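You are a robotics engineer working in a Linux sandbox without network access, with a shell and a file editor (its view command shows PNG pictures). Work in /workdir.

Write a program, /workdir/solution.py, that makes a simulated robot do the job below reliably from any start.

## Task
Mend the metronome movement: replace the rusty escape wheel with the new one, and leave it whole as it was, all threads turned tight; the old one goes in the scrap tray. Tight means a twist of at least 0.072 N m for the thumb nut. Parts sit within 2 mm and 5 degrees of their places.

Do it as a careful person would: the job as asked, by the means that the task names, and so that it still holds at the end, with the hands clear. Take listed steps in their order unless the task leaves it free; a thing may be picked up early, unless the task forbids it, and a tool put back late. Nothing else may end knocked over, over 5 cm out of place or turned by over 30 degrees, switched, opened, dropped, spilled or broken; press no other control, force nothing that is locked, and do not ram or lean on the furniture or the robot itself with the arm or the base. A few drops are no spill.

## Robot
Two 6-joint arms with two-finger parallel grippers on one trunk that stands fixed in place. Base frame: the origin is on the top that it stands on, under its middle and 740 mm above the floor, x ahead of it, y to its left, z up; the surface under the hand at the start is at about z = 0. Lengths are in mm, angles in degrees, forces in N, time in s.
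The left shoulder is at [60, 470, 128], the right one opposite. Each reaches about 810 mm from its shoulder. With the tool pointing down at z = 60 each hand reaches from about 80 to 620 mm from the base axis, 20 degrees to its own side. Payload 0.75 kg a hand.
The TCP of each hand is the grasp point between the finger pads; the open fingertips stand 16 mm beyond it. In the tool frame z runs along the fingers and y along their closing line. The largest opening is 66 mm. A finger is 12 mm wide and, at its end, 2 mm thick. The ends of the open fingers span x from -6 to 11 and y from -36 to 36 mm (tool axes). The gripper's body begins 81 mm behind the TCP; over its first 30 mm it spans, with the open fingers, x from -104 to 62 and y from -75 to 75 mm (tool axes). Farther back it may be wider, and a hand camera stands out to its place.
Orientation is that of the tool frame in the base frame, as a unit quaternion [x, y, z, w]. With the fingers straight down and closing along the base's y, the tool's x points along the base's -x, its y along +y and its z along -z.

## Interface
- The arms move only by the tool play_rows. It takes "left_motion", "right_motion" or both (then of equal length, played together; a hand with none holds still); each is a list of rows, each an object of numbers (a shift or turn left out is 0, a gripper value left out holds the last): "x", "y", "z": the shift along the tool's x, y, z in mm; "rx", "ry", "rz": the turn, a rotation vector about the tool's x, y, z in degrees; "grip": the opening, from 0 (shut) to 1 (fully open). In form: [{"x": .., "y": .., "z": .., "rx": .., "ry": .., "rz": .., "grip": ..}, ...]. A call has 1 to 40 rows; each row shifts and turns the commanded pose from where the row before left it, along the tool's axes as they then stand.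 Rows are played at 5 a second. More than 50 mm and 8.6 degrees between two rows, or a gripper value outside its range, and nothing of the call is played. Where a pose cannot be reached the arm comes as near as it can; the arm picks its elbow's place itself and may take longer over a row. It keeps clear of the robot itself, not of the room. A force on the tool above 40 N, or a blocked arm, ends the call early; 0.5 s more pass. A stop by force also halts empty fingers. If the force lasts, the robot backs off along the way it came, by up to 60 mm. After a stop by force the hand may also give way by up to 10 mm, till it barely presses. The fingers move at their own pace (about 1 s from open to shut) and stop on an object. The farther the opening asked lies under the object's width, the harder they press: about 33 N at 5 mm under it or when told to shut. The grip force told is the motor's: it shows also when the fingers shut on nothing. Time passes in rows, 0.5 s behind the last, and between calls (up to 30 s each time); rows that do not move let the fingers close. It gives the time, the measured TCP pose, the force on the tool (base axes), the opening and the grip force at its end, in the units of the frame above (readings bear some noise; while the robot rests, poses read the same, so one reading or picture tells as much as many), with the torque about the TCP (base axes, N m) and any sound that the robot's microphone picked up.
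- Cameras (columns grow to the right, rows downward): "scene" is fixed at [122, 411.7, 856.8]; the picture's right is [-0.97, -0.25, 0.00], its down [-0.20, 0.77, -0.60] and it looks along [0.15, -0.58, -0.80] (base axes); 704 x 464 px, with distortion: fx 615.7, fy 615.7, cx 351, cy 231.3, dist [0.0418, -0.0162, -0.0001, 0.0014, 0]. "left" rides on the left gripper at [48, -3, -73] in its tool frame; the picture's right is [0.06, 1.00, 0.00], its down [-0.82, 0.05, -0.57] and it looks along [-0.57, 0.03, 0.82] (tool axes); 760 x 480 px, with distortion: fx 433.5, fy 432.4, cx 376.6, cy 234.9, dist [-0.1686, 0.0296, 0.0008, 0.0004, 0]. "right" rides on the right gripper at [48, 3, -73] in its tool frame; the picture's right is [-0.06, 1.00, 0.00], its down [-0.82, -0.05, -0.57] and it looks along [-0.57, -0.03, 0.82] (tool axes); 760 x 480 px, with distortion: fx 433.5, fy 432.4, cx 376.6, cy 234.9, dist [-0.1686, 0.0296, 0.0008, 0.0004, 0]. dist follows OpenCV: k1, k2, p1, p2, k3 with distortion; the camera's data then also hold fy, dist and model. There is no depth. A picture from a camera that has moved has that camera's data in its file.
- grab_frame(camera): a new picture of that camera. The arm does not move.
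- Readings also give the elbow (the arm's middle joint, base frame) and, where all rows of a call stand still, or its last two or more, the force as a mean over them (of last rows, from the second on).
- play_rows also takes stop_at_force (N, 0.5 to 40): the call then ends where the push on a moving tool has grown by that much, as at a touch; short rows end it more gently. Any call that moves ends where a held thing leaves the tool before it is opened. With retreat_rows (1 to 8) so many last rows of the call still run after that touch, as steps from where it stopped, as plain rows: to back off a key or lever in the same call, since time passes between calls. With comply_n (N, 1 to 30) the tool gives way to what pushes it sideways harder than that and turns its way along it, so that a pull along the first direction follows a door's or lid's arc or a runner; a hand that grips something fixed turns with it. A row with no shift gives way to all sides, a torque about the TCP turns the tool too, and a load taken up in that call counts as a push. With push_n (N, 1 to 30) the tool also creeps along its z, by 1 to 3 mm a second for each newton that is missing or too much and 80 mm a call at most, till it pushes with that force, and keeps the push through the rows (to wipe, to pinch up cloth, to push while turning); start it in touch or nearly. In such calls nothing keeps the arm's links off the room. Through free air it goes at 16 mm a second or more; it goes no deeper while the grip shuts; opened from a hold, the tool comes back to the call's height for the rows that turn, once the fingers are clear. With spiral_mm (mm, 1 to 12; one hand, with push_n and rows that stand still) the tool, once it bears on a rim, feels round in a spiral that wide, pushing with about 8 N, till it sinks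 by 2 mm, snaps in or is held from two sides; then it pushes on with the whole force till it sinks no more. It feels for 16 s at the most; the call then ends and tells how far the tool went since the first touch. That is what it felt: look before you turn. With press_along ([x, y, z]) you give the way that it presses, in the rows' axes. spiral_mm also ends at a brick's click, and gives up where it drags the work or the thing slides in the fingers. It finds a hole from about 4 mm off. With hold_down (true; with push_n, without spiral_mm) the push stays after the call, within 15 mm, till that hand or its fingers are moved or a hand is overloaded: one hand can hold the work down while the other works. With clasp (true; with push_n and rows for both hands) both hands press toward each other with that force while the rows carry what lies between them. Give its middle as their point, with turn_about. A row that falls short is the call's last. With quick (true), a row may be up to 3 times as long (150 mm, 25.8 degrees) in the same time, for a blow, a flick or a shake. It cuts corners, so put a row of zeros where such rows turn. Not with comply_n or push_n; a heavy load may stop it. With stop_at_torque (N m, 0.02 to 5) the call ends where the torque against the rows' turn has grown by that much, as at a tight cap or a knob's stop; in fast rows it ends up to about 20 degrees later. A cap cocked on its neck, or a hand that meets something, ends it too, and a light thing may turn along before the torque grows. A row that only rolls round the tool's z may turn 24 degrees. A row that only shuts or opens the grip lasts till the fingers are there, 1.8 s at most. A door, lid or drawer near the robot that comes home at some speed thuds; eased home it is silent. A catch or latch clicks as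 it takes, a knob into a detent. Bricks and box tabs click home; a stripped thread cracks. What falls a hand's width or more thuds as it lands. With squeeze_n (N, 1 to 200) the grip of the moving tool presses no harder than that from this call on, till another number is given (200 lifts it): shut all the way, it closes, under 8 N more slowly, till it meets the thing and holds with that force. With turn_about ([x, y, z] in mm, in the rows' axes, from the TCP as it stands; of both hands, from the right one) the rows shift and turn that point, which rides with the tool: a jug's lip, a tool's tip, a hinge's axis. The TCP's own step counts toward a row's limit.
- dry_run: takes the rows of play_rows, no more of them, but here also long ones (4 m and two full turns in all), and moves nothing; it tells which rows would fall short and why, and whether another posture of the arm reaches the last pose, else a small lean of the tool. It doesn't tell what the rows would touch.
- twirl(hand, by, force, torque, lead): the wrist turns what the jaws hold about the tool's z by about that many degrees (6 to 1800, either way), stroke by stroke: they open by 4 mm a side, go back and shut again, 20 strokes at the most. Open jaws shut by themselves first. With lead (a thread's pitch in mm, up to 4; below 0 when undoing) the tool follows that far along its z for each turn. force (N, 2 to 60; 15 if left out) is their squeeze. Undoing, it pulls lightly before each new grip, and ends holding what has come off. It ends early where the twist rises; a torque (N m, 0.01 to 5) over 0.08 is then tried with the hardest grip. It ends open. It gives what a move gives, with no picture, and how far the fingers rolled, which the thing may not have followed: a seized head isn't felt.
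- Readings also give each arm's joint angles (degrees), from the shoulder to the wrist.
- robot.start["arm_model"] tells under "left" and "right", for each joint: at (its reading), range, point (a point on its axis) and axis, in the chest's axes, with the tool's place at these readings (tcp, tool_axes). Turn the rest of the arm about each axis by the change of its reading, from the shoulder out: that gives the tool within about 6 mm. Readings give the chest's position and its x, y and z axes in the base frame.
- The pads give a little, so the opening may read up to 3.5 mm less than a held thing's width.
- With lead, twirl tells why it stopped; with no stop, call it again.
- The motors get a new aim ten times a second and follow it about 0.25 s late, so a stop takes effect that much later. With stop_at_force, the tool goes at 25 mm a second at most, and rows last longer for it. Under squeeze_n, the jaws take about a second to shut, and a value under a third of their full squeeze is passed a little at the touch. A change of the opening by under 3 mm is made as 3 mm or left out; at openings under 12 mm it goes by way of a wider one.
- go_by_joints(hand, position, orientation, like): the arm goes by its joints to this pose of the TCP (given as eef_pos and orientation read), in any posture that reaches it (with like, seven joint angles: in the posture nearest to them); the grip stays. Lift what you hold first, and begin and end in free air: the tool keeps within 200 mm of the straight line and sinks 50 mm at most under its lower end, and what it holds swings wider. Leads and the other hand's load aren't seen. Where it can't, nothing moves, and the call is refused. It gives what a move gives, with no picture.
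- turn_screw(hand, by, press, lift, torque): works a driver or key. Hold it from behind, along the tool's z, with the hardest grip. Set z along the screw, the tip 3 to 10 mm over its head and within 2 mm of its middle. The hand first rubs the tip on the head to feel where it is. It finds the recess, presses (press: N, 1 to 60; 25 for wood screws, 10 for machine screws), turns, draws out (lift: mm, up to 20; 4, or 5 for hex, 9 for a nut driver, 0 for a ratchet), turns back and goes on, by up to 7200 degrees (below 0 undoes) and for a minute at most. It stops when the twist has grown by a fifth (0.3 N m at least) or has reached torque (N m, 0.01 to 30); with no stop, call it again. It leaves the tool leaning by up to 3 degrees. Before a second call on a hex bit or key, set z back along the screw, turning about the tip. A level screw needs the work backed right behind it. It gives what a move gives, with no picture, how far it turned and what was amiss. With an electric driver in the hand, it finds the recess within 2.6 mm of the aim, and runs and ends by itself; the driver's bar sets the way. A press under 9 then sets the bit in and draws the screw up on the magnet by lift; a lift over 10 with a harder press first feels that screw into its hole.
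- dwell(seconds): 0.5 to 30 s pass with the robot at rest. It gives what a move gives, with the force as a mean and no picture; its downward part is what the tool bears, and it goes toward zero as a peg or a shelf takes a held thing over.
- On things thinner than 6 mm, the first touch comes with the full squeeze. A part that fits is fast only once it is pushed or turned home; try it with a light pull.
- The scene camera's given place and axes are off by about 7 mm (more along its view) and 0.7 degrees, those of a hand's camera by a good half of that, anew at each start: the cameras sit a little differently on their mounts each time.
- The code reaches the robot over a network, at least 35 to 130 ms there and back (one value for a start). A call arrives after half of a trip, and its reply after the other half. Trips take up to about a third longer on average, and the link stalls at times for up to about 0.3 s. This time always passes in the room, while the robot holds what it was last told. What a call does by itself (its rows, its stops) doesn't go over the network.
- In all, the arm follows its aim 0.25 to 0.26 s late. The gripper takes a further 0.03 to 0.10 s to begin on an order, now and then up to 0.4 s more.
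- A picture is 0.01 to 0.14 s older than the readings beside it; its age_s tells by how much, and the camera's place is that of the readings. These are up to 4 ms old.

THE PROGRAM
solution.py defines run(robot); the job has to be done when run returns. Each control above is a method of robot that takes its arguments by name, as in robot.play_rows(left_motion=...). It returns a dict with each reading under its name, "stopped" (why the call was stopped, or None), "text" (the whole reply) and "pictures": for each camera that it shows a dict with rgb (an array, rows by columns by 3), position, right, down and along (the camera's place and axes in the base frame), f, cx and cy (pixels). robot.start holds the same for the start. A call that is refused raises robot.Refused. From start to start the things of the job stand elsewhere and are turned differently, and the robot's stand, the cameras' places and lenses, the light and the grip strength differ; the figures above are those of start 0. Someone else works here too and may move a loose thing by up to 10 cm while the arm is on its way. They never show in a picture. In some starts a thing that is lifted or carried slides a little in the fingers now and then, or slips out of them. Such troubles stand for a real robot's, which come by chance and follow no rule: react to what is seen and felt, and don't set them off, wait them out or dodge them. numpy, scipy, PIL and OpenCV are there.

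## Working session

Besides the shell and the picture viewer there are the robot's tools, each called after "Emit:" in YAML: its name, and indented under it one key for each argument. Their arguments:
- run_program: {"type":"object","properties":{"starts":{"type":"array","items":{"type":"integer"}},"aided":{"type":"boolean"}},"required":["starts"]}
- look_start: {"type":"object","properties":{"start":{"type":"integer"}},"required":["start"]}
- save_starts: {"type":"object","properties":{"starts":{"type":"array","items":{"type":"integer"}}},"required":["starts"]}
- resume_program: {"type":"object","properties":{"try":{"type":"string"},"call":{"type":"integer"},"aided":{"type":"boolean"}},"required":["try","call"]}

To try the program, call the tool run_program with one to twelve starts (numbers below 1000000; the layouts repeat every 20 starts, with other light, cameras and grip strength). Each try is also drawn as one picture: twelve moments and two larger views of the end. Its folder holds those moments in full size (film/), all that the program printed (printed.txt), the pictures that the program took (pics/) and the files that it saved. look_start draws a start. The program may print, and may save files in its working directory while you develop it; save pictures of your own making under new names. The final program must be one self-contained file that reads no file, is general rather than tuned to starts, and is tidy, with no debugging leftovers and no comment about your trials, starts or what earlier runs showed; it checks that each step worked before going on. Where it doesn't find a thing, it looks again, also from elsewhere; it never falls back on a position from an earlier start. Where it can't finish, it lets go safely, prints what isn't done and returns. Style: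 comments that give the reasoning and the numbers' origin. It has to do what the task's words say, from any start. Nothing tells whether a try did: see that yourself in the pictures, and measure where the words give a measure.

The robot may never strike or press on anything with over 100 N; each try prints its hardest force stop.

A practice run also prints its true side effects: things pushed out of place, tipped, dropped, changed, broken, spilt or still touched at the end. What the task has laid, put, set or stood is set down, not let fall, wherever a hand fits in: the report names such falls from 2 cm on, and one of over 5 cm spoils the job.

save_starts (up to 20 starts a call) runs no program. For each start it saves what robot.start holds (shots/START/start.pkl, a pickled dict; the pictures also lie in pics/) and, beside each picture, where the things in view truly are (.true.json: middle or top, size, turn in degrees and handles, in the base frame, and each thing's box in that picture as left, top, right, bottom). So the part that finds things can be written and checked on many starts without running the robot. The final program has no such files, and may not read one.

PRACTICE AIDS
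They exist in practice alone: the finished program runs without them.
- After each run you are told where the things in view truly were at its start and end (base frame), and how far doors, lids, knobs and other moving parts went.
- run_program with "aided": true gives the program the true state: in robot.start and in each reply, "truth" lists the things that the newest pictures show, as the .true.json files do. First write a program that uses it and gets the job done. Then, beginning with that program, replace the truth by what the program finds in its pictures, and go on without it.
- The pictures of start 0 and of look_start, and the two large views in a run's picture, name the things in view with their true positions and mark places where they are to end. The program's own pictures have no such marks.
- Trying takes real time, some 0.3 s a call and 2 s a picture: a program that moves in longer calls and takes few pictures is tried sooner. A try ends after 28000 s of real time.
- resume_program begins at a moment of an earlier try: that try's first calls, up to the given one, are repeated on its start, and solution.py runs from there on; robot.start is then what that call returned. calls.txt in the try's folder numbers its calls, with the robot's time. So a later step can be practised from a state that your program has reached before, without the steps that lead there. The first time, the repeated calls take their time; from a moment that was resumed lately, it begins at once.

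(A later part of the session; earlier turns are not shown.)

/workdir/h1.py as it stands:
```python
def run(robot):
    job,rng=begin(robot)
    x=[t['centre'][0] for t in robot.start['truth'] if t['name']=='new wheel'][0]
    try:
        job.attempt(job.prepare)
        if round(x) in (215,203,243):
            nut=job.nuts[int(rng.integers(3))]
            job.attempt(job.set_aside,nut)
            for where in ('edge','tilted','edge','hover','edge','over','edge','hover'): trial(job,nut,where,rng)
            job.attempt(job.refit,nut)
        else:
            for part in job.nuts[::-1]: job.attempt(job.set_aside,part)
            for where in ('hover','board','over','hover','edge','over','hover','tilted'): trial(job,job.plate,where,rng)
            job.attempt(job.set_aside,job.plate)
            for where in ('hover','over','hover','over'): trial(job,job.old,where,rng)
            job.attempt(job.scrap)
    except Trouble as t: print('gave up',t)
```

View /workdir/v.png

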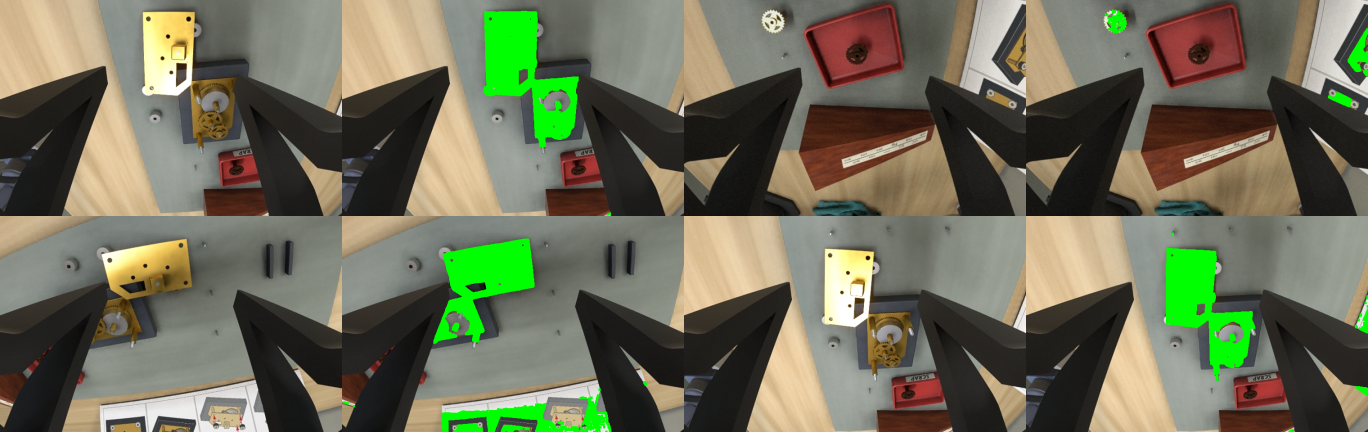

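Emit:
run_program:
  starts: [2,17,5,18]
  aided: true

```text
start 2: the program ran to its end; ended at 1837 s after 772 calls; force stops 0; side effects: none; picture: runs/032_start2/film.png
truly, at the start (base frame, mm): spring barrel middle [300.0, 90.0, 45.0], turned -90.0 degrees; new wheel middle [215.0, -92.0, 25.0], turned 103.0 degrees; front plate middle [300.0, 70.0, 66.0], turned -90.0 degrees; thumb nut middle [279.0, 108.0, 66.0], turned -90.0 degrees; thumb nut middle [321.0, 108.0, 66.0], turned -90.0 degrees; thumb nut middle [281.0, 31.0, 66.0], turned -90.0 degrees; rusty escape wheel middle [304.0, 51.0, 45.0], turned -90.0 degrees; scrap tray top [385.0, -43.0, 17.0], turned -179.0 degrees; metronome case middle [388.0, -192.0, 58.0], turned 0.0 degrees; movement frame middle [300.0, 70.0, 41.0], turned -90.0 degrees; metronome workboard middle [335.0, 70.0, 13.0], turned -90.0 degrees; scrap tray middle [385.0, -43.0, 23.0], turned -179.0 degrees; metronome leaflet middle [616.0, 73.0, 133.0], turned -89.0 degrees
truly, at the end (base frame, mm): spring barrel middle [285.0, 123.0, 45.0], turned -83.0 degrees; centre wheel middle [282.0, 99.0, 45.0], turned -83.0 degrees; new wheel middle [243.0, -103.0, 21.0], turned 122.0 degrees; front plate middle [287.0, 103.0, 66.0], turned -83.0 degrees; thumb nut middle [261.0, 138.0, 66.0], turned -83.0 degrees; thumb nut middle [305.0, 134.0, 67.0], turned 7.0 degrees; thumb nut middle [273.0, 62.0, 66.0], turned -83.0 degrees; rusty escape wheel middle [294.0, 85.0, 45.0], turned -83.0 degrees; scrap tray top [385.0, -43.0, 17.0], turned -179.0 degrees; metronome case middle [399.0, -195.0, 58.0], turned -1.0 degrees; scrap tray middle [385.0, -43.0, 23.0], turned -179.0 degrees; metronome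 workboard middle [335.0, 70.0, 13.0], turned -90.0 degrees; movement frame middle [287.0, 103.0, 41.0], turned -83.0 degrees; teal t-shirt middle [308.0, -581.0, 32.0], its own corners (two of the hem, then the upper outer ends) [[229.0, -585.0, 1.0], [301.0, -577.0, 1.0], [358.0, -679.0, 1.0], [253.0, -504.0, 1.0]], the middle of its top edge [392.0, -603.0, 5.0], 20% lying open; metronome leaflet middle [651.0, 69.0, 133.0], turned -91.0 degrees
Trying again: SLIP edge.
Trying again: SLIP tilted.
Trying again: SLIP edge.
Trying again: stopped in row 9 (left hand): the held thing left the tool; the commanded pose is now the measured one.
Trying again: thumb nut 3 is not where it was.
Trying again: SLIP hover.
Trying again: the fingers missed thumb nut 3.
Trying again: thumb nut 3 is not where it was.
gave up thumb nut 3 is not where it was

start 17: the program ran to its end; ended at 698 s after 299 calls; force stops 0; side effects: clock board is still touched; picture: runs/032_start17/film.png
truly, at the start (base frame, mm): spring barrel middle [300.0, -10.0, 45.0], turned -90.0 degrees; centre wheel middle [294.0, -33.0, 45.0], turned -90.0 degrees; new wheel middle [243.0, -151.0, 25.0], turned -89.0 degrees; front plate middle [300.0, -30.0, 66.0], turned -90.0 degrees; thumb nut middle [279.0, 8.0, 66.0], turned -90.0 degrees; thumb nut middle [321.0, 8.0, 66.0], turned -90.0 degrees; thumb nut middle [281.0, -69.0, 66.0], turned -90.0 degrees; rusty escape wheel middle [304.0, -49.0, 45.0], turned -90.0 degrees; scrap tray top [362.0, -159.0, 17.0], turned 177.0 degrees; movement frame middle [300.0, -30.0, 41.0], turned -90.0 degrees; metronome workboard middle [335.0, -30.0, 13.0], turned -90.0 degrees; metronome case middle [388.0, -292.0, 58.0],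 turned 0.0 degrees; scrap tray middle [362.0, -159.0, 23.0], turned 177.0 degrees; metronome leaflet middle [612.0, -46.0, 133.0], turned -88.0 degrees
truly, at the end (base frame, mm): spring barrel middle [300.0, -10.0, 45.0], turned -90.0 degrees; new wheel middle [243.0, -151.0, 25.0], turned -89.0 degrees; front plate middle [300.0, -31.0, 66.0], turned -90.0 degrees; thumb nut middle [279.0, 8.0, 66.0], turned -90.0 degrees; thumb nut middle [321.0, 8.0, 66.0], turned -90.0 degrees; thumb nut middle [177.0, -43.0, 7.0], turned 83.0 degrees; rusty escape wheel middle [304.0, -49.0, 45.0], turned -90.0 degrees; scrap tray top [362.0, -159.0, 17.0], turned 177.0 degrees; movement frame middle [300.0, -30.0, 41.0], turned -90.0 degrees; metronome workboard middle [335.0, -30.0, 13.0], turned -90.0 degrees; scrap tray middle [362.0, -159.0, 23.0], turned 177.0 degrees; metronome case middle [388.0, -292.0, 58.0], turned 0.0 degrees; metronome leaflet middle [612.0, -46.0, 133.0], turned -88.0 degrees
Trying again: SLIP edge.
Trying again: thumb nut 1 is not where it was.
Trying again: thumb nut 1 is not where it was.
gave up something is in the hand's way

start 5: the program ran to its end; ended at 1238 s after 583 calls; force stops 0; side effects: none; picture: runs/032_start5/film.png
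truly, at the start (base frame, mm): spring barrel middle [300.0, 90.0, 45.0], turned -90.0 degrees; centre wheel middle [294.0, 67.0, 45.0], turned -90.0 degrees; new wheel middle [187.0, -89.0, 25.0], turned -33.0 degrees; front plate middle [300.0, 70.0, 66.0], turned -90.0 degrees; thumb nut middle [279.0, 108.0, 66.0], turned -90.0 degrees; thumb nut middle [321.0, 108.0, 66.0], turned -90.0 degrees; thumb nut middle [281.0, 31.0, 66.0], turned -90.0 degrees; rusty escape wheel middle [304.0, 51.0, 45.0], turned -90.0 degrees; scrap tray top [380.0, -65.0, 17.0], turned -90.0 degrees; metronome case middle [388.0, -192.0, 58.0], turned 0.0 degrees; scrap tray middle [380.0, -65.0, 23.0], turned -90.0 degrees; movement frame middle [300.0, 70.0, 41.0], turned -90.0 degrees; metronome workboard middle [335.0, 70.0, 13.0], turned -90.0 degrees; metronome leaflet middle [608.0, 103.0, 133.0], turned -92.0 degrees
truly, at the end (base frame, mm): spring barrel middle [300.0, 90.0, 45.0], turned -90.0 degrees; centre wheel middle [294.0, 67.0, 45.0], turned -90.0 degrees; new wheel middle [187.0, -89.0, 25.0], turned -33.0 degrees; front plate middle [306.0, 99.0, 73.0], turned -86.0 degrees; thumb nut middle [267.0, 165.0, 19.0], turned -56.0 degrees; thumb nut middle [223.0, 101.0, 19.0], turned -96.0 degrees; thumb nut middle [221.0, 146.0, 19.0], turned -56.0 degrees; rusty escape wheel middle [304.0, 51.0, 45.0], turned -90.0 degrees; scrap tray top [380.0, -65.0, 17.0], turned -90.0 degrees; metronome case middle [388.0, -192.0, 58.0], turned 0.0 degrees; scrap tray middle [380.0, -65.0, 23.0], turned -90.0 degrees; movement frame middle [300.0, 70.0, 41.0], turned -90.0 degrees; metronome workboard middle [335.0, 70.0, 13.0], turned -90.0 degrees; teal t-shirt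 middle [308.0, -581.0, 32.0], its own corners (two of the hem, then the upper outer ends) [[229.0, -585.0, 1.0], [301.0, -577.0, 1.0], [358.0, -679.0, 1.0], [253.0, -504.0, 1.0]], the middle of its top edge [392.0, -603.0, 5.0], 20% lying open; metronome leaflet middle [608.0, 103.0, 133.0], turned -92.0 degrees
Trying again: SLIP hover.
Trying again: SLIP board.
Trying again: SLIP over.
Trying again: SLIP hover.
Trying again: SLIP edge.
Trying again: SLIP over.
Trying again: the movement is not to be seen.
Trying again: the movement is not to be seen.
gave up the movement is not to be seen

start 18: the program crashed; ended at 0 s after 0 calls; force stops 0; side effects: none; picture: runs/032_start18/film.png
truly, at the start (base frame, mm): spring barrel middle [300.0, -10.0, 45.0], turned -90.0 degrees; front plate middle [300.0, -30.0, 66.0], turned -90.0 degrees; thumb nut middle [321.0, 8.0, 66.0], turned -90.0 degrees; rusty escape wheel middle [304.0, -49.0, 45.0], turned -90.0 degrees; scrap tray top [380.0, -165.0, 17.0], turned -90.0 degrees; metronome case middle [387.0, -292.0, 58.0], turned 0.0 degrees; scrap tray middle [380.0, -165.0, 23.0], turned -90.0 degrees; movement frame middle [300.0, -30.0, 41.0], turned -90.0 degrees; metronome workboard middle [335.0, -30.0, 13.0], turned -90.0 degrees; metronome leaflet middle [607.0, -74.0, 133.0], turned -90.0 degrees
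truly, at the end (base frame, mm): spring barrel middle [300.0, -10.0, 45.0], turned -90.0 degrees; front plate middle [300.0, -30.0, 66.0], turned -90.0 degrees; thumb nut middle [321.0, 8.0, 66.0], turned -90.0 degrees; rusty escape wheel middle [304.0, -49.0, 45.0], turned -90.0 degrees; scrap tray top [380.0, -165.0, 17.0], turned -90.0 degrees; metronome case middle [387.0, -292.0, 58.0], turned 0.0 degrees; scrap tray middle [380.0, -165.0, 23.0], turned -90.0 degrees; movement frame middle [300.0, -30.0, 41.0], turned -90.0 degrees; metronome workboard middle [335.0, -30.0, 13.0], turned -90.0 degrees; metronome leaflet middle [607.0, -74.0, 133.0], turned -90.0 degrees
Traceback (most recent call last):
  File "solution.py", line 1948, in run
    x=[t['centre'][0] for t in robot.start['truth'] if t['name']=='new wheel'][0]
      ~~~~~~~~~~~~~~~~~~~~~~~~~~~~~~~~~~~~~~~~~~~~~~~~~~~~~~~~~~~~~~~~~~~~~~~~^^^
IndexError: list index out of range
```

```bash
cd /workdir && ls && wc -l parts/*.py build.py harness.py h1.py && cat build.py
```

```text
a.txt
an1.py
an2.py
an3.py
b.txt
ba0.py
base.py
build.py
calib.py
ck.py
dev.py
dr
ed.py
exp1.py
exp2.py
exp_id.py
expc.py
expd.py
fits0.pkl
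fits1.pkl
h1.py
harness.py
id1.py
id2.py
id3.py
id4.py
id5.py
kin.py
lg
model0.py
mont.py
mounts.pkl
old
parts
pics
plt.py
runs
shots
show.py
sm
solution.py
start0
t1.py
t2.py
t3.py
t4.py
t5.py
t6.py
v.png
v.py
vis.py
wm.py
   88 parts/10_geometry.py
  273 parts/20_tracker.py
  107 parts/25_shapes.py
  459 parts/30_arm.py
  133 parts/40_find.py
  467 parts/50_bench.py
  343 parts/60_job.py
   33 build.py
   47 harness.py
   17 h1.py
 1967 total
import glob,sys
LOG='''

_log=[]
def log(*a):
    with np.printoptions(precision=2,suppress=True,linewidth=200):
        s=' '.join(str(round(x,3) if isinstance(x,float) else x) for x in a)
    open('log.txt','a').write(s+'\\n')
def odd(reply):
    return [l for l in reply['text'].split('\\n') if l and not l.startswith(('left_','right_','chest','t:','left joints','right joints'))] or ''
def keep(name,obj):
    import pickle
    pickle.dump(obj,open(name+'.pkl','wb'))
_n=[0]
def snap(job,pic,tag='m'):
    a=job.arm; _n[0]+=1
    keep('s%03d_%s'%(_n[0],tag),dict(png=cv2.imencode('.png',pic.rgb,[cv2.IMWRITE_PNG_COMPRESSION,1])[1],focal=pic.focal,centre=pic.centre,dist=pic.dist,eye=pic.eye,tool=a.tool,place=a.place,w=a.width,q=a.q,side=a.side,hold=getattr(job,'hold',None) if job.held else None,held=job.held.name if job.held else None)); log('snap',_n[0],tag); return pic
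def checkpoint(job,tag):
    import pickle
    names={id(v):k for k,v in globals().items() if (isinstance(v,type) and v.__module__==__name__) or isinstance(v,Shape) or k in ('brass','red','rust','knurled')}
    names[id(job.robot)]='robot'
    class P(pickle.Pickler):
        def persistent_id(self,o): return names.get(id(o))
    P(open('ck_'+tag+'.pkl','wb')).dump(job); log('CHECKPOINT',tag,'t',job.arm.reply['t'])
def load(robot,f):
    import pickle
    class U(pickle.Unpickler):
        def persistent_load(self,k): return robot if k=='robot' else globals()[k]
    return U(open('/workdir/runs/'+f+'.pkl','rb')).load()
'''
src=''.join(open(f).read() for f in sorted(glob.glob('parts/[0-8]*.py')))+LOG+''.join(open(f).read() for f in sys.argv[1:])
open('solution.py','w').write(src)
compile(src,'solution.py','exec')
```

```bash
cd /workdir && cat parts/00* parts/10* parts/20* 2>/dev/null
```

```text
from contextlib import suppress
from functools import cached_property

import cv2
import numpy as np
from scipy.spatial import ConvexHull
from scipy.spatial.transform import Rotation


# --------------------------------------------------------------------------------------
# Rigid poses: 4 x 4 matrices, lengths in mm, angles in degrees.
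# --------------------------------------------------------------------------------------

UP = np.array([0.0, 0.0, 1.0])


def rotation(vector):
    return Rotation.from_rotvec(np.array(vector, float), degrees=True).as_matrix()


def rotvec(matrix):
    return Rotation.from_matrix(matrix).as_rotvec(degrees=True)


def pose(R=None, p=(0, 0, 0)):
    T = np.eye(4)
    if R is not None:
        T[:3, :3] = R
    T[:3, 3] = p
    return T


def shift(x=0.0, y=0.0, z=0.0):
    return pose(None, (x, y, z))


def spin(degrees):
    return pose(rotation((0, 0, degrees)))


def inverse(T):
    return pose(T[:3, :3].T, -T[:3, :3].T @ T[:3, 3])


def carry(T, points):
    return np.asarray(points, float) @ T[:3, :3].T + T[:3, 3]


def nudge(step, pivot=(0, 0, 0)):
    """The pose that turns by step[3:] about the pivot and then shifts by step[:3]."""
    R = rotation(step[3:])
    return pose(R, np.asarray(step[:3]) + pivot - R @ np.asarray(pivot, float))


def offset(T, pivot=(0, 0, 0)):
    """The inverse of nudge."""
    return np.r_[carry(T, pivot) - pivot, rotvec(T[:3, :3])]


def by_kind(step):
    """The size of a step sideways and in height, and of its tilt and its turn."""
    return np.maximum.reduceat(np.abs(step), (0, 2, 3, 5))


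def unit(v):
    v = np.asarray(v, float)
    return v / np.maximum(np.linalg.norm(v, axis=-1, keepdims=True), 1e-9)


def norm(v):
    return float(np.linalg.norm(v))


def angle_between(a, b):
    return float(np.degrees(np.arccos(np.clip(unit(a) @ unit(b), -1, 1))))


def swing(a, b):
    """The smallest rotation that takes direction a to direction b."""
    return rotation(unit(np.cross(a, b)) * angle_between(a, b))


def heading(v):
    return float(np.degrees(np.arctan2(v[1], v[0])))


def wrap(degrees, period=360.0):
    return (degrees + period / 2) % period - period / 2


# --------------------------------------------------------------------------------------
# Seeing: a wire model of a thing is laid over the edges in a picture.
# --------------------------------------------------------------------------------------

class Shape:
    """A wire model: points along its edges, upright rods, and convex solids that hide things."""

    STEP = 1.2          # mm between edge points: some 5 px at working distance

    def __init__(self, pivot=(0, 0, 0)):
        self.pivot = np.array(pivot, float)
        self.steps = [nudge(0.01 * e, self.pivot) for e in np.eye(6)]
        self.points = np.zeros((0, 3))
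        self.tangents = np.zeros((0, 3))
        self.rods = []
        self.solids = []
        self.corners = np.zeros((0, 3))

    def add(self, points, tangents):
        self.points = np.vstack([self.points, points])
        self.tangents = np.vstack([self.tangents, np.broadcast_to(unit(tangents), points.shape)])
        return self

    def line(self, a, b, step=STEP):
        a, b = np.array(a, float), np.array(b, float)
        n = max(1, int(norm(b - a) / step))
        return self.add(a + np.outer((np.arange(n) + 1.0) / (n + 1), b - a), b - a)

    def outline(self, corners, z, step=STEP):
        for a, b in zip(corners, corners[1:] + corners[:1]):
            self.line((*a, z), (*b, z), step)
        return self

    def circle(self, x, y, r, z):
        a = np.linspace(0, 2 * np.pi, max(12, int(2 * np.pi * r / self.STEP)), endpoint=False)
        return self.add(np.c_[x + r * np.cos(a), y + r * np.sin(a), z + 0 * a],
                        np.c_[-np.sin(a), np.cos(a), 0 * a])

    def solid(self, corners):
        self.solids.append(np.unique(ConvexHull(corners).equations.round(6), axis=0))
        self.corners = np.vstack([self.corners, corners])
        return self

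    def prism(self, corners, z0, z1, step=STEP):
        for c in corners:
            self.line((*c, z0), (*c, z1), step)
        self.solid([(*c, z) for c in corners for z in (z0, z1)])
        return self.outline(corners, z0, step).outline(corners, z1, step)

    def cylinder(self, x, y, r, z0, z1, rims=(0, 1)):
        a = np.radians(np.arange(0, 360, 30))
        self.solid([(x + r * np.cos(t), y + r * np.sin(t), z) for t in a for z in (z0, z1)])
        self.rods.append((x, y, r, z0, z1))
        for k in rims:
            self.circle(x, y, r, (z0, z1)[k])
        return self

    def joined(self, other, T):
        """This shape with another one that stands upright in it, at the pose T."""
        both = Shape(self.pivot).add(self.points, self.tangents)
        both.add(carry(T, other.points), other.tangents @ T[:3, :3].T)
        both.rods = self.rods + [(*carry(T, (x, y, 0))[:2], r, z0 + T[2, 3], z1 + T[2, 3])
                                 for x, y, r, z0, z1 in other.rods]
        both.solids = self.solids + [planes @ inverse(T) for planes in other.solids]
        both.corners = np.vstack([self.corners, carry(T, other.corners)])
        return both

    def lowest(self, T):
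        return carry(T, self.corners)[:, 2].min()

    @cached_property
    def hull(self):
        return Shape().solid(self.corners)

    def distance(self, points):
        """About how near the points come to the solids."""
        return min((points @ planes[:, :3].T + planes[:, 3]).max(axis=1).min() for planes in self.solids)

    def edges(self, eye):
        """Edge points and their directions, with the rods' outlines as seen from eye."""
        points = [self.points]
        for x, y, r, z0, z1 in self.rods:
            to_eye = eye[:2] - (x, y)
            if norm(to_eye) > 3 * r:
                z = np.linspace(z0, z1, int((z1 - z0) / self.STEP) + 2)[1:-1]
                for side in (-1, 1):
                    a = np.radians(heading(to_eye)) + side * np.arccos(r / norm(to_eye))
                    points.append(np.c_[x + r * np.cos(a) + 0 * z, y + r * np.sin(a) + 0 * z, z])
        points = np.vstack(points)
        return points, np.vstack([self.tangents, np.tile(UP, (len(points) - len(self.points), 1))])

    def hides(self, points, eye, margin):
        """Which points lie, seen from eye, behind a solid grown by margin."""
        hidden = np.zeros(len(points), bool)
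        for planes in self.solids:
            height = points @ planes[:, :3].T + planes[:, 3] - margin
            rate = (eye - points) @ planes[:, :3].T
            with np.errstate(divide="ignore", invalid="ignore"):
                cut = -height / rate
            enter = np.where(rate < 0, cut, 0).max(axis=1)
            leave = np.where(rate > 0, cut, 1).min(axis=1)
            hidden |= np.maximum(enter, 0) < np.minimum(leave, 1)
        return hidden


class Picture:
    """A picture, its camera's pose (eye), and the shapes and poses of what may block the view."""

    EDGE = 0.022        # the least change of log colour per pixel that counts as an edge

    def __init__(self, shot, eye, blockers=()):
        self.rgb, self.eye, self.blockers, self.masks = shot["rgb"], eye, list(blockers), {}
        self.height, self.width = self.rgb.shape[:2]
        self.focal = np.array([shot["f"], shot.get("fy", shot["f"])])
        self.centre = np.array([shot["cx"], shot["cy"]])
        self.dist = np.array(shot.get("dist", np.zeros(5)), float)
        # In log colour an edge is as strong in shade as in light; the 14 keeps the grain of
        # dark parts down.
        self.log = cv2.GaussianBlur(np.log(self.rgb.astype(np.float32) + 14), (0, 0), 0.7)

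    @cached_property
    def tensor(self):
        """The products xx, xy and yy of the picture's gradients."""
        gx, gy = (cv2.Sobel(self.log, cv2.CV_32F, *d) / 8 for d in ((1, 0), (0, 1)))
        return [v.mean(axis=2) for v in (gx * gx, gx * gy, gy * gy)]

    @cached_property
    def directions(self):
        """Cosine and sine of twice the edges' angle, so that an edge's two senses count alike."""
        xx, xy, yy = self.tensor
        return [cv2.GaussianBlur(v / (xx + yy + (2 * self.EDGE) ** 2), (0, 0), 1.2) for v in (xx - yy, 2 * xy)]

    def mask(self, cue):
        """The pixels that a cue marks, grown by 2 px so as to take in the edges."""
        if cue not in self.masks:
            self.masks[cue] = cv2.dilate(np.float32(cue(self)), np.ones((5, 5)))
        return self.masks[cue]

    def project(self, points):
        """Pixels of points. Those behind the camera, or beyond the lens model, fall outside."""
        ahead = (points - self.eye[:3, 3]) @ self.eye[:3, :3]
        xy = ahead[:, :2] / np.maximum(ahead[:, 2:], 1e-3)
        x, y = xy.T
        k1, k2, p1, p2, k3 = self.dist
        r2 = np.minimum(x * x + y * y, 2.5)
        x, y = np.clip(x, -2, 2), np.clip(y, -2, 2)
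        xy = xy * (1 + r2 * (k1 + r2 * (k2 + r2 * k3)))[:, None] + np.c_[
            2 * p1 * x * y + p2 * (r2 + 2 * x * x), p1 * (r2 + 2 * y * y) + 2 * p2 * x * y]
        return np.clip(xy * self.focal + self.centre, -9999, 9999)

    def ground(self, pixels, height):
        """The points at this height that the pixels show."""
        K = np.diag([*self.focal, 1.0])
        K[:2, 2] = self.centre
        xy = cv2.undistortPointsIter(np.array(pixels, float).reshape(-1, 1, 2), K, self.dist, None,
                                     None, (cv2.TERM_CRITERIA_COUNT, 20, 0))[:, 0]
        rays = np.c_[xy, np.ones(len(xy))] @ self.eye[:3, :3].T
        return self.eye[:3, 3] + rays * (height - self.eye[2, 3]) / np.minimum(rays[:, 2:], -0.05)

    def shows(self, points):
        pixels = self.project(points)
        shown = np.all((pixels > 4) & (pixels < (self.width - 5, self.height - 5)), axis=1)
        for shape, T in self.blockers:
            back = inverse(T)
            shown[shown] = ~shape.hides(carry(back, points[shown]), carry(back, self.eye[:3, 3]), 0.3)
        return shown

    @staticmethod
    def sample(image, pixels):
        pixels = pixels.astype(np.float32)
        return cv2.remap(image, pixels[..., 0], pixels[..., 1], cv2.INTER_LINEAR,
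                         borderMode=cv2.BORDER_REPLICATE)

    def visible(self, shape, T):
        """The shape's edge points in view, their pixels, and the edges' normals in the picture."""
        eye = carry(inverse(T), self.eye[:3, 3])
        points, tangents = shape.edges(eye)
        keep = self.shows(carry(T, points))
        keep &= np.abs(np.sum(tangents * unit(points - eye), axis=1)) < 0.96     # not end-on
        keep[keep] = ~shape.hides(points[keep], eye, -0.15)
        points, tangents = points[keep], tangents[keep]
        pixels = self.project(carry(T, points))
        along = unit(self.project(carry(T, points + 0.1 * tangents)) - pixels)
        return points, pixels, along[:, ::-1] * (1, -1)

    def nearest_edges(self, pixels, normals, reach):
        """How far along its normal each point's edge lies, and how strong it is (0 to 1)."""
        line = pixels[:, None] + np.arange(-reach - 2, reach + 3)[None, :, None] * normals[:, None]
        along = (normals[:, ::-1] * (1, -1))[:, None]
        colour = sum(self.sample(self.log, line + k * along) for k in (-1.5, 0, 1.5)) / 3
        s = np.sqrt(np.mean((colour[:, 2:] - colour[:, :-2]) ** 2, axis=2)) / 2
        left, mid, right = s[:, :-2], s[:, 1:-1], s[:, 2:]
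        steps = np.arange(-reach, reach + 1)
        worth = ((mid >= left) & (mid > right) & (mid > self.EDGE)) * mid / (mid + 4 * self.EDGE)
        worth = worth * np.exp(-0.5 * (steps / (0.6 * reach)) ** 2)
        best = worth.argmax(axis=1)
        a, b, c = (v[np.arange(len(s)), best] for v in (left, mid, right))
        fine = np.clip(0.5 * (a - c) / np.minimum(a - 2 * b + c, -1e-6), -0.5, 0.5)
        return steps[best] + fine, (worth.max(axis=1) > 0) * b / (b + 2 * self.EDGE)

    def measure(self, shape, T, reach):
        """A row for each edge point in view: the pixels to its edge, that edge's strength, and the
        pixels by which the point moves for each mm and degree of the shape."""
        points, pixels, normals = self.visible(shape, T)
        if len(points) == 0:
            return np.zeros((0, 8))
        moved = (self.project(carry(T @ step, points)) for step in shape.steps)
        slopes = [np.sum((m - pixels) * normals, axis=1) / 0.01 for m in moved]
        return np.transpose([*self.nearest_edges(pixels, normals, reach), *slopes])

    def slides(self, shape, T, mm, count):
        """Poses slid level, by up to about mm, to where most edges fit."""
        _, pixels, normals = self.visible(shape, T)
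        if len(pixels) < 8:
            return []
        pivot = carry(T, shape.pivot)
        radius = int(mm * self.focal[0] / norm(pivot - self.eye[:3, 3])) + 1
        cos2, sin2 = (np.pad(v, radius) for v in self.directions)
        score = np.zeros((2 * radius + 1,) * 2, np.float32)
        for (u, v), (a, b) in zip(pixels.round().astype(int), normals):
            window = np.s_[v:v + 2 * radius + 1, u:u + 2 * radius + 1]
            score += cos2[window] * float(a * a - b * b) + sin2[window] * float(2 * a * b)
        peaks = np.argwhere(score == cv2.dilate(score, np.ones((7, 7))))
        peaks = peaks[np.argsort(-score[tuple(peaks.T)])[:count], ::-1] - radius
        ends = self.ground(pixels.mean(axis=0) + np.vstack([(0, 0), peaks]), pivot[2])
        return [shift(*(end - ends[0])) @ T for end in ends[1:]]


class Fit:
    """A shape's pose, and how well the pictures bear it out."""

    def __init__(self, T, matched, shown, info):
        self.T, self.matched, self.shown, self.info = T, matched, shown, info
        self.share = matched / max(shown, 1)
        self.score = matched - 0.3 * shown      # by chance, about 0.3 of the points find an edge


NO_FIT = Fit(np.eye(4), 0, 0, np.zeros((6, 6)))


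def best(fits):
    return max(fits, key=lambda fit: fit.score)


def refine(pictures, shape, T, sigma, reaches=(7, 5, 4, 3, 2, 2)):
    """Robust least squares on the edges. sigma tells how far the shape may be from the guess T: in
    mm sideways and in height, and in degrees of tilt and of turn."""
    prior = T
    scaled = np.kron(np.eye(2), T[:3, :3]) / np.repeat(sigma, (2, 1, 2, 1))[:, None]
    stiffness = scaled.T @ scaled
    for reach in reaches:
        table = np.vstack([picture.measure(shape, T, reach) for picture in pictures])
        if len(table) < 8:
            return Fit(T, 0, len(table), np.zeros((6, 6)))
        gap, strength, J = table[:, 0], table[:, 1], table[:, 2:]
        away = offset(inverse(prior) @ T, shape.pivot)
        step = np.zeros(6)
        for width in (reach, 0.6 * reach, 0.4 * reach, 0.4 * reach):
            miss = gap - J @ step
            # Neighbouring points err alike, so each counts as if it scattered by 1.5 px.
            weight = strength / (1 + (miss / width) ** 2) ** 2 / 1.5 ** 2
            info = J.T @ (J * weight[:, None])
            step = np.linalg.solve(info + stiffness, J.T @ (weight * gap) - stiffness @ away)
        T = T @ nudge(step, shape.pivot)
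    return Fit(T, float(np.sum((strength > 0) * np.exp(-0.5 * (miss / 0.9) ** 2))), len(table), info)


def locate(pictures, shape, T, sigma, mm, count=2):
    """The best fit from the guess T and from its most promising slides by up to mm."""
    starts = [T] + pictures[0].slides(shape, T, mm, count)
    return best(refine(pictures, shape, start, sigma) for start in starts)
```

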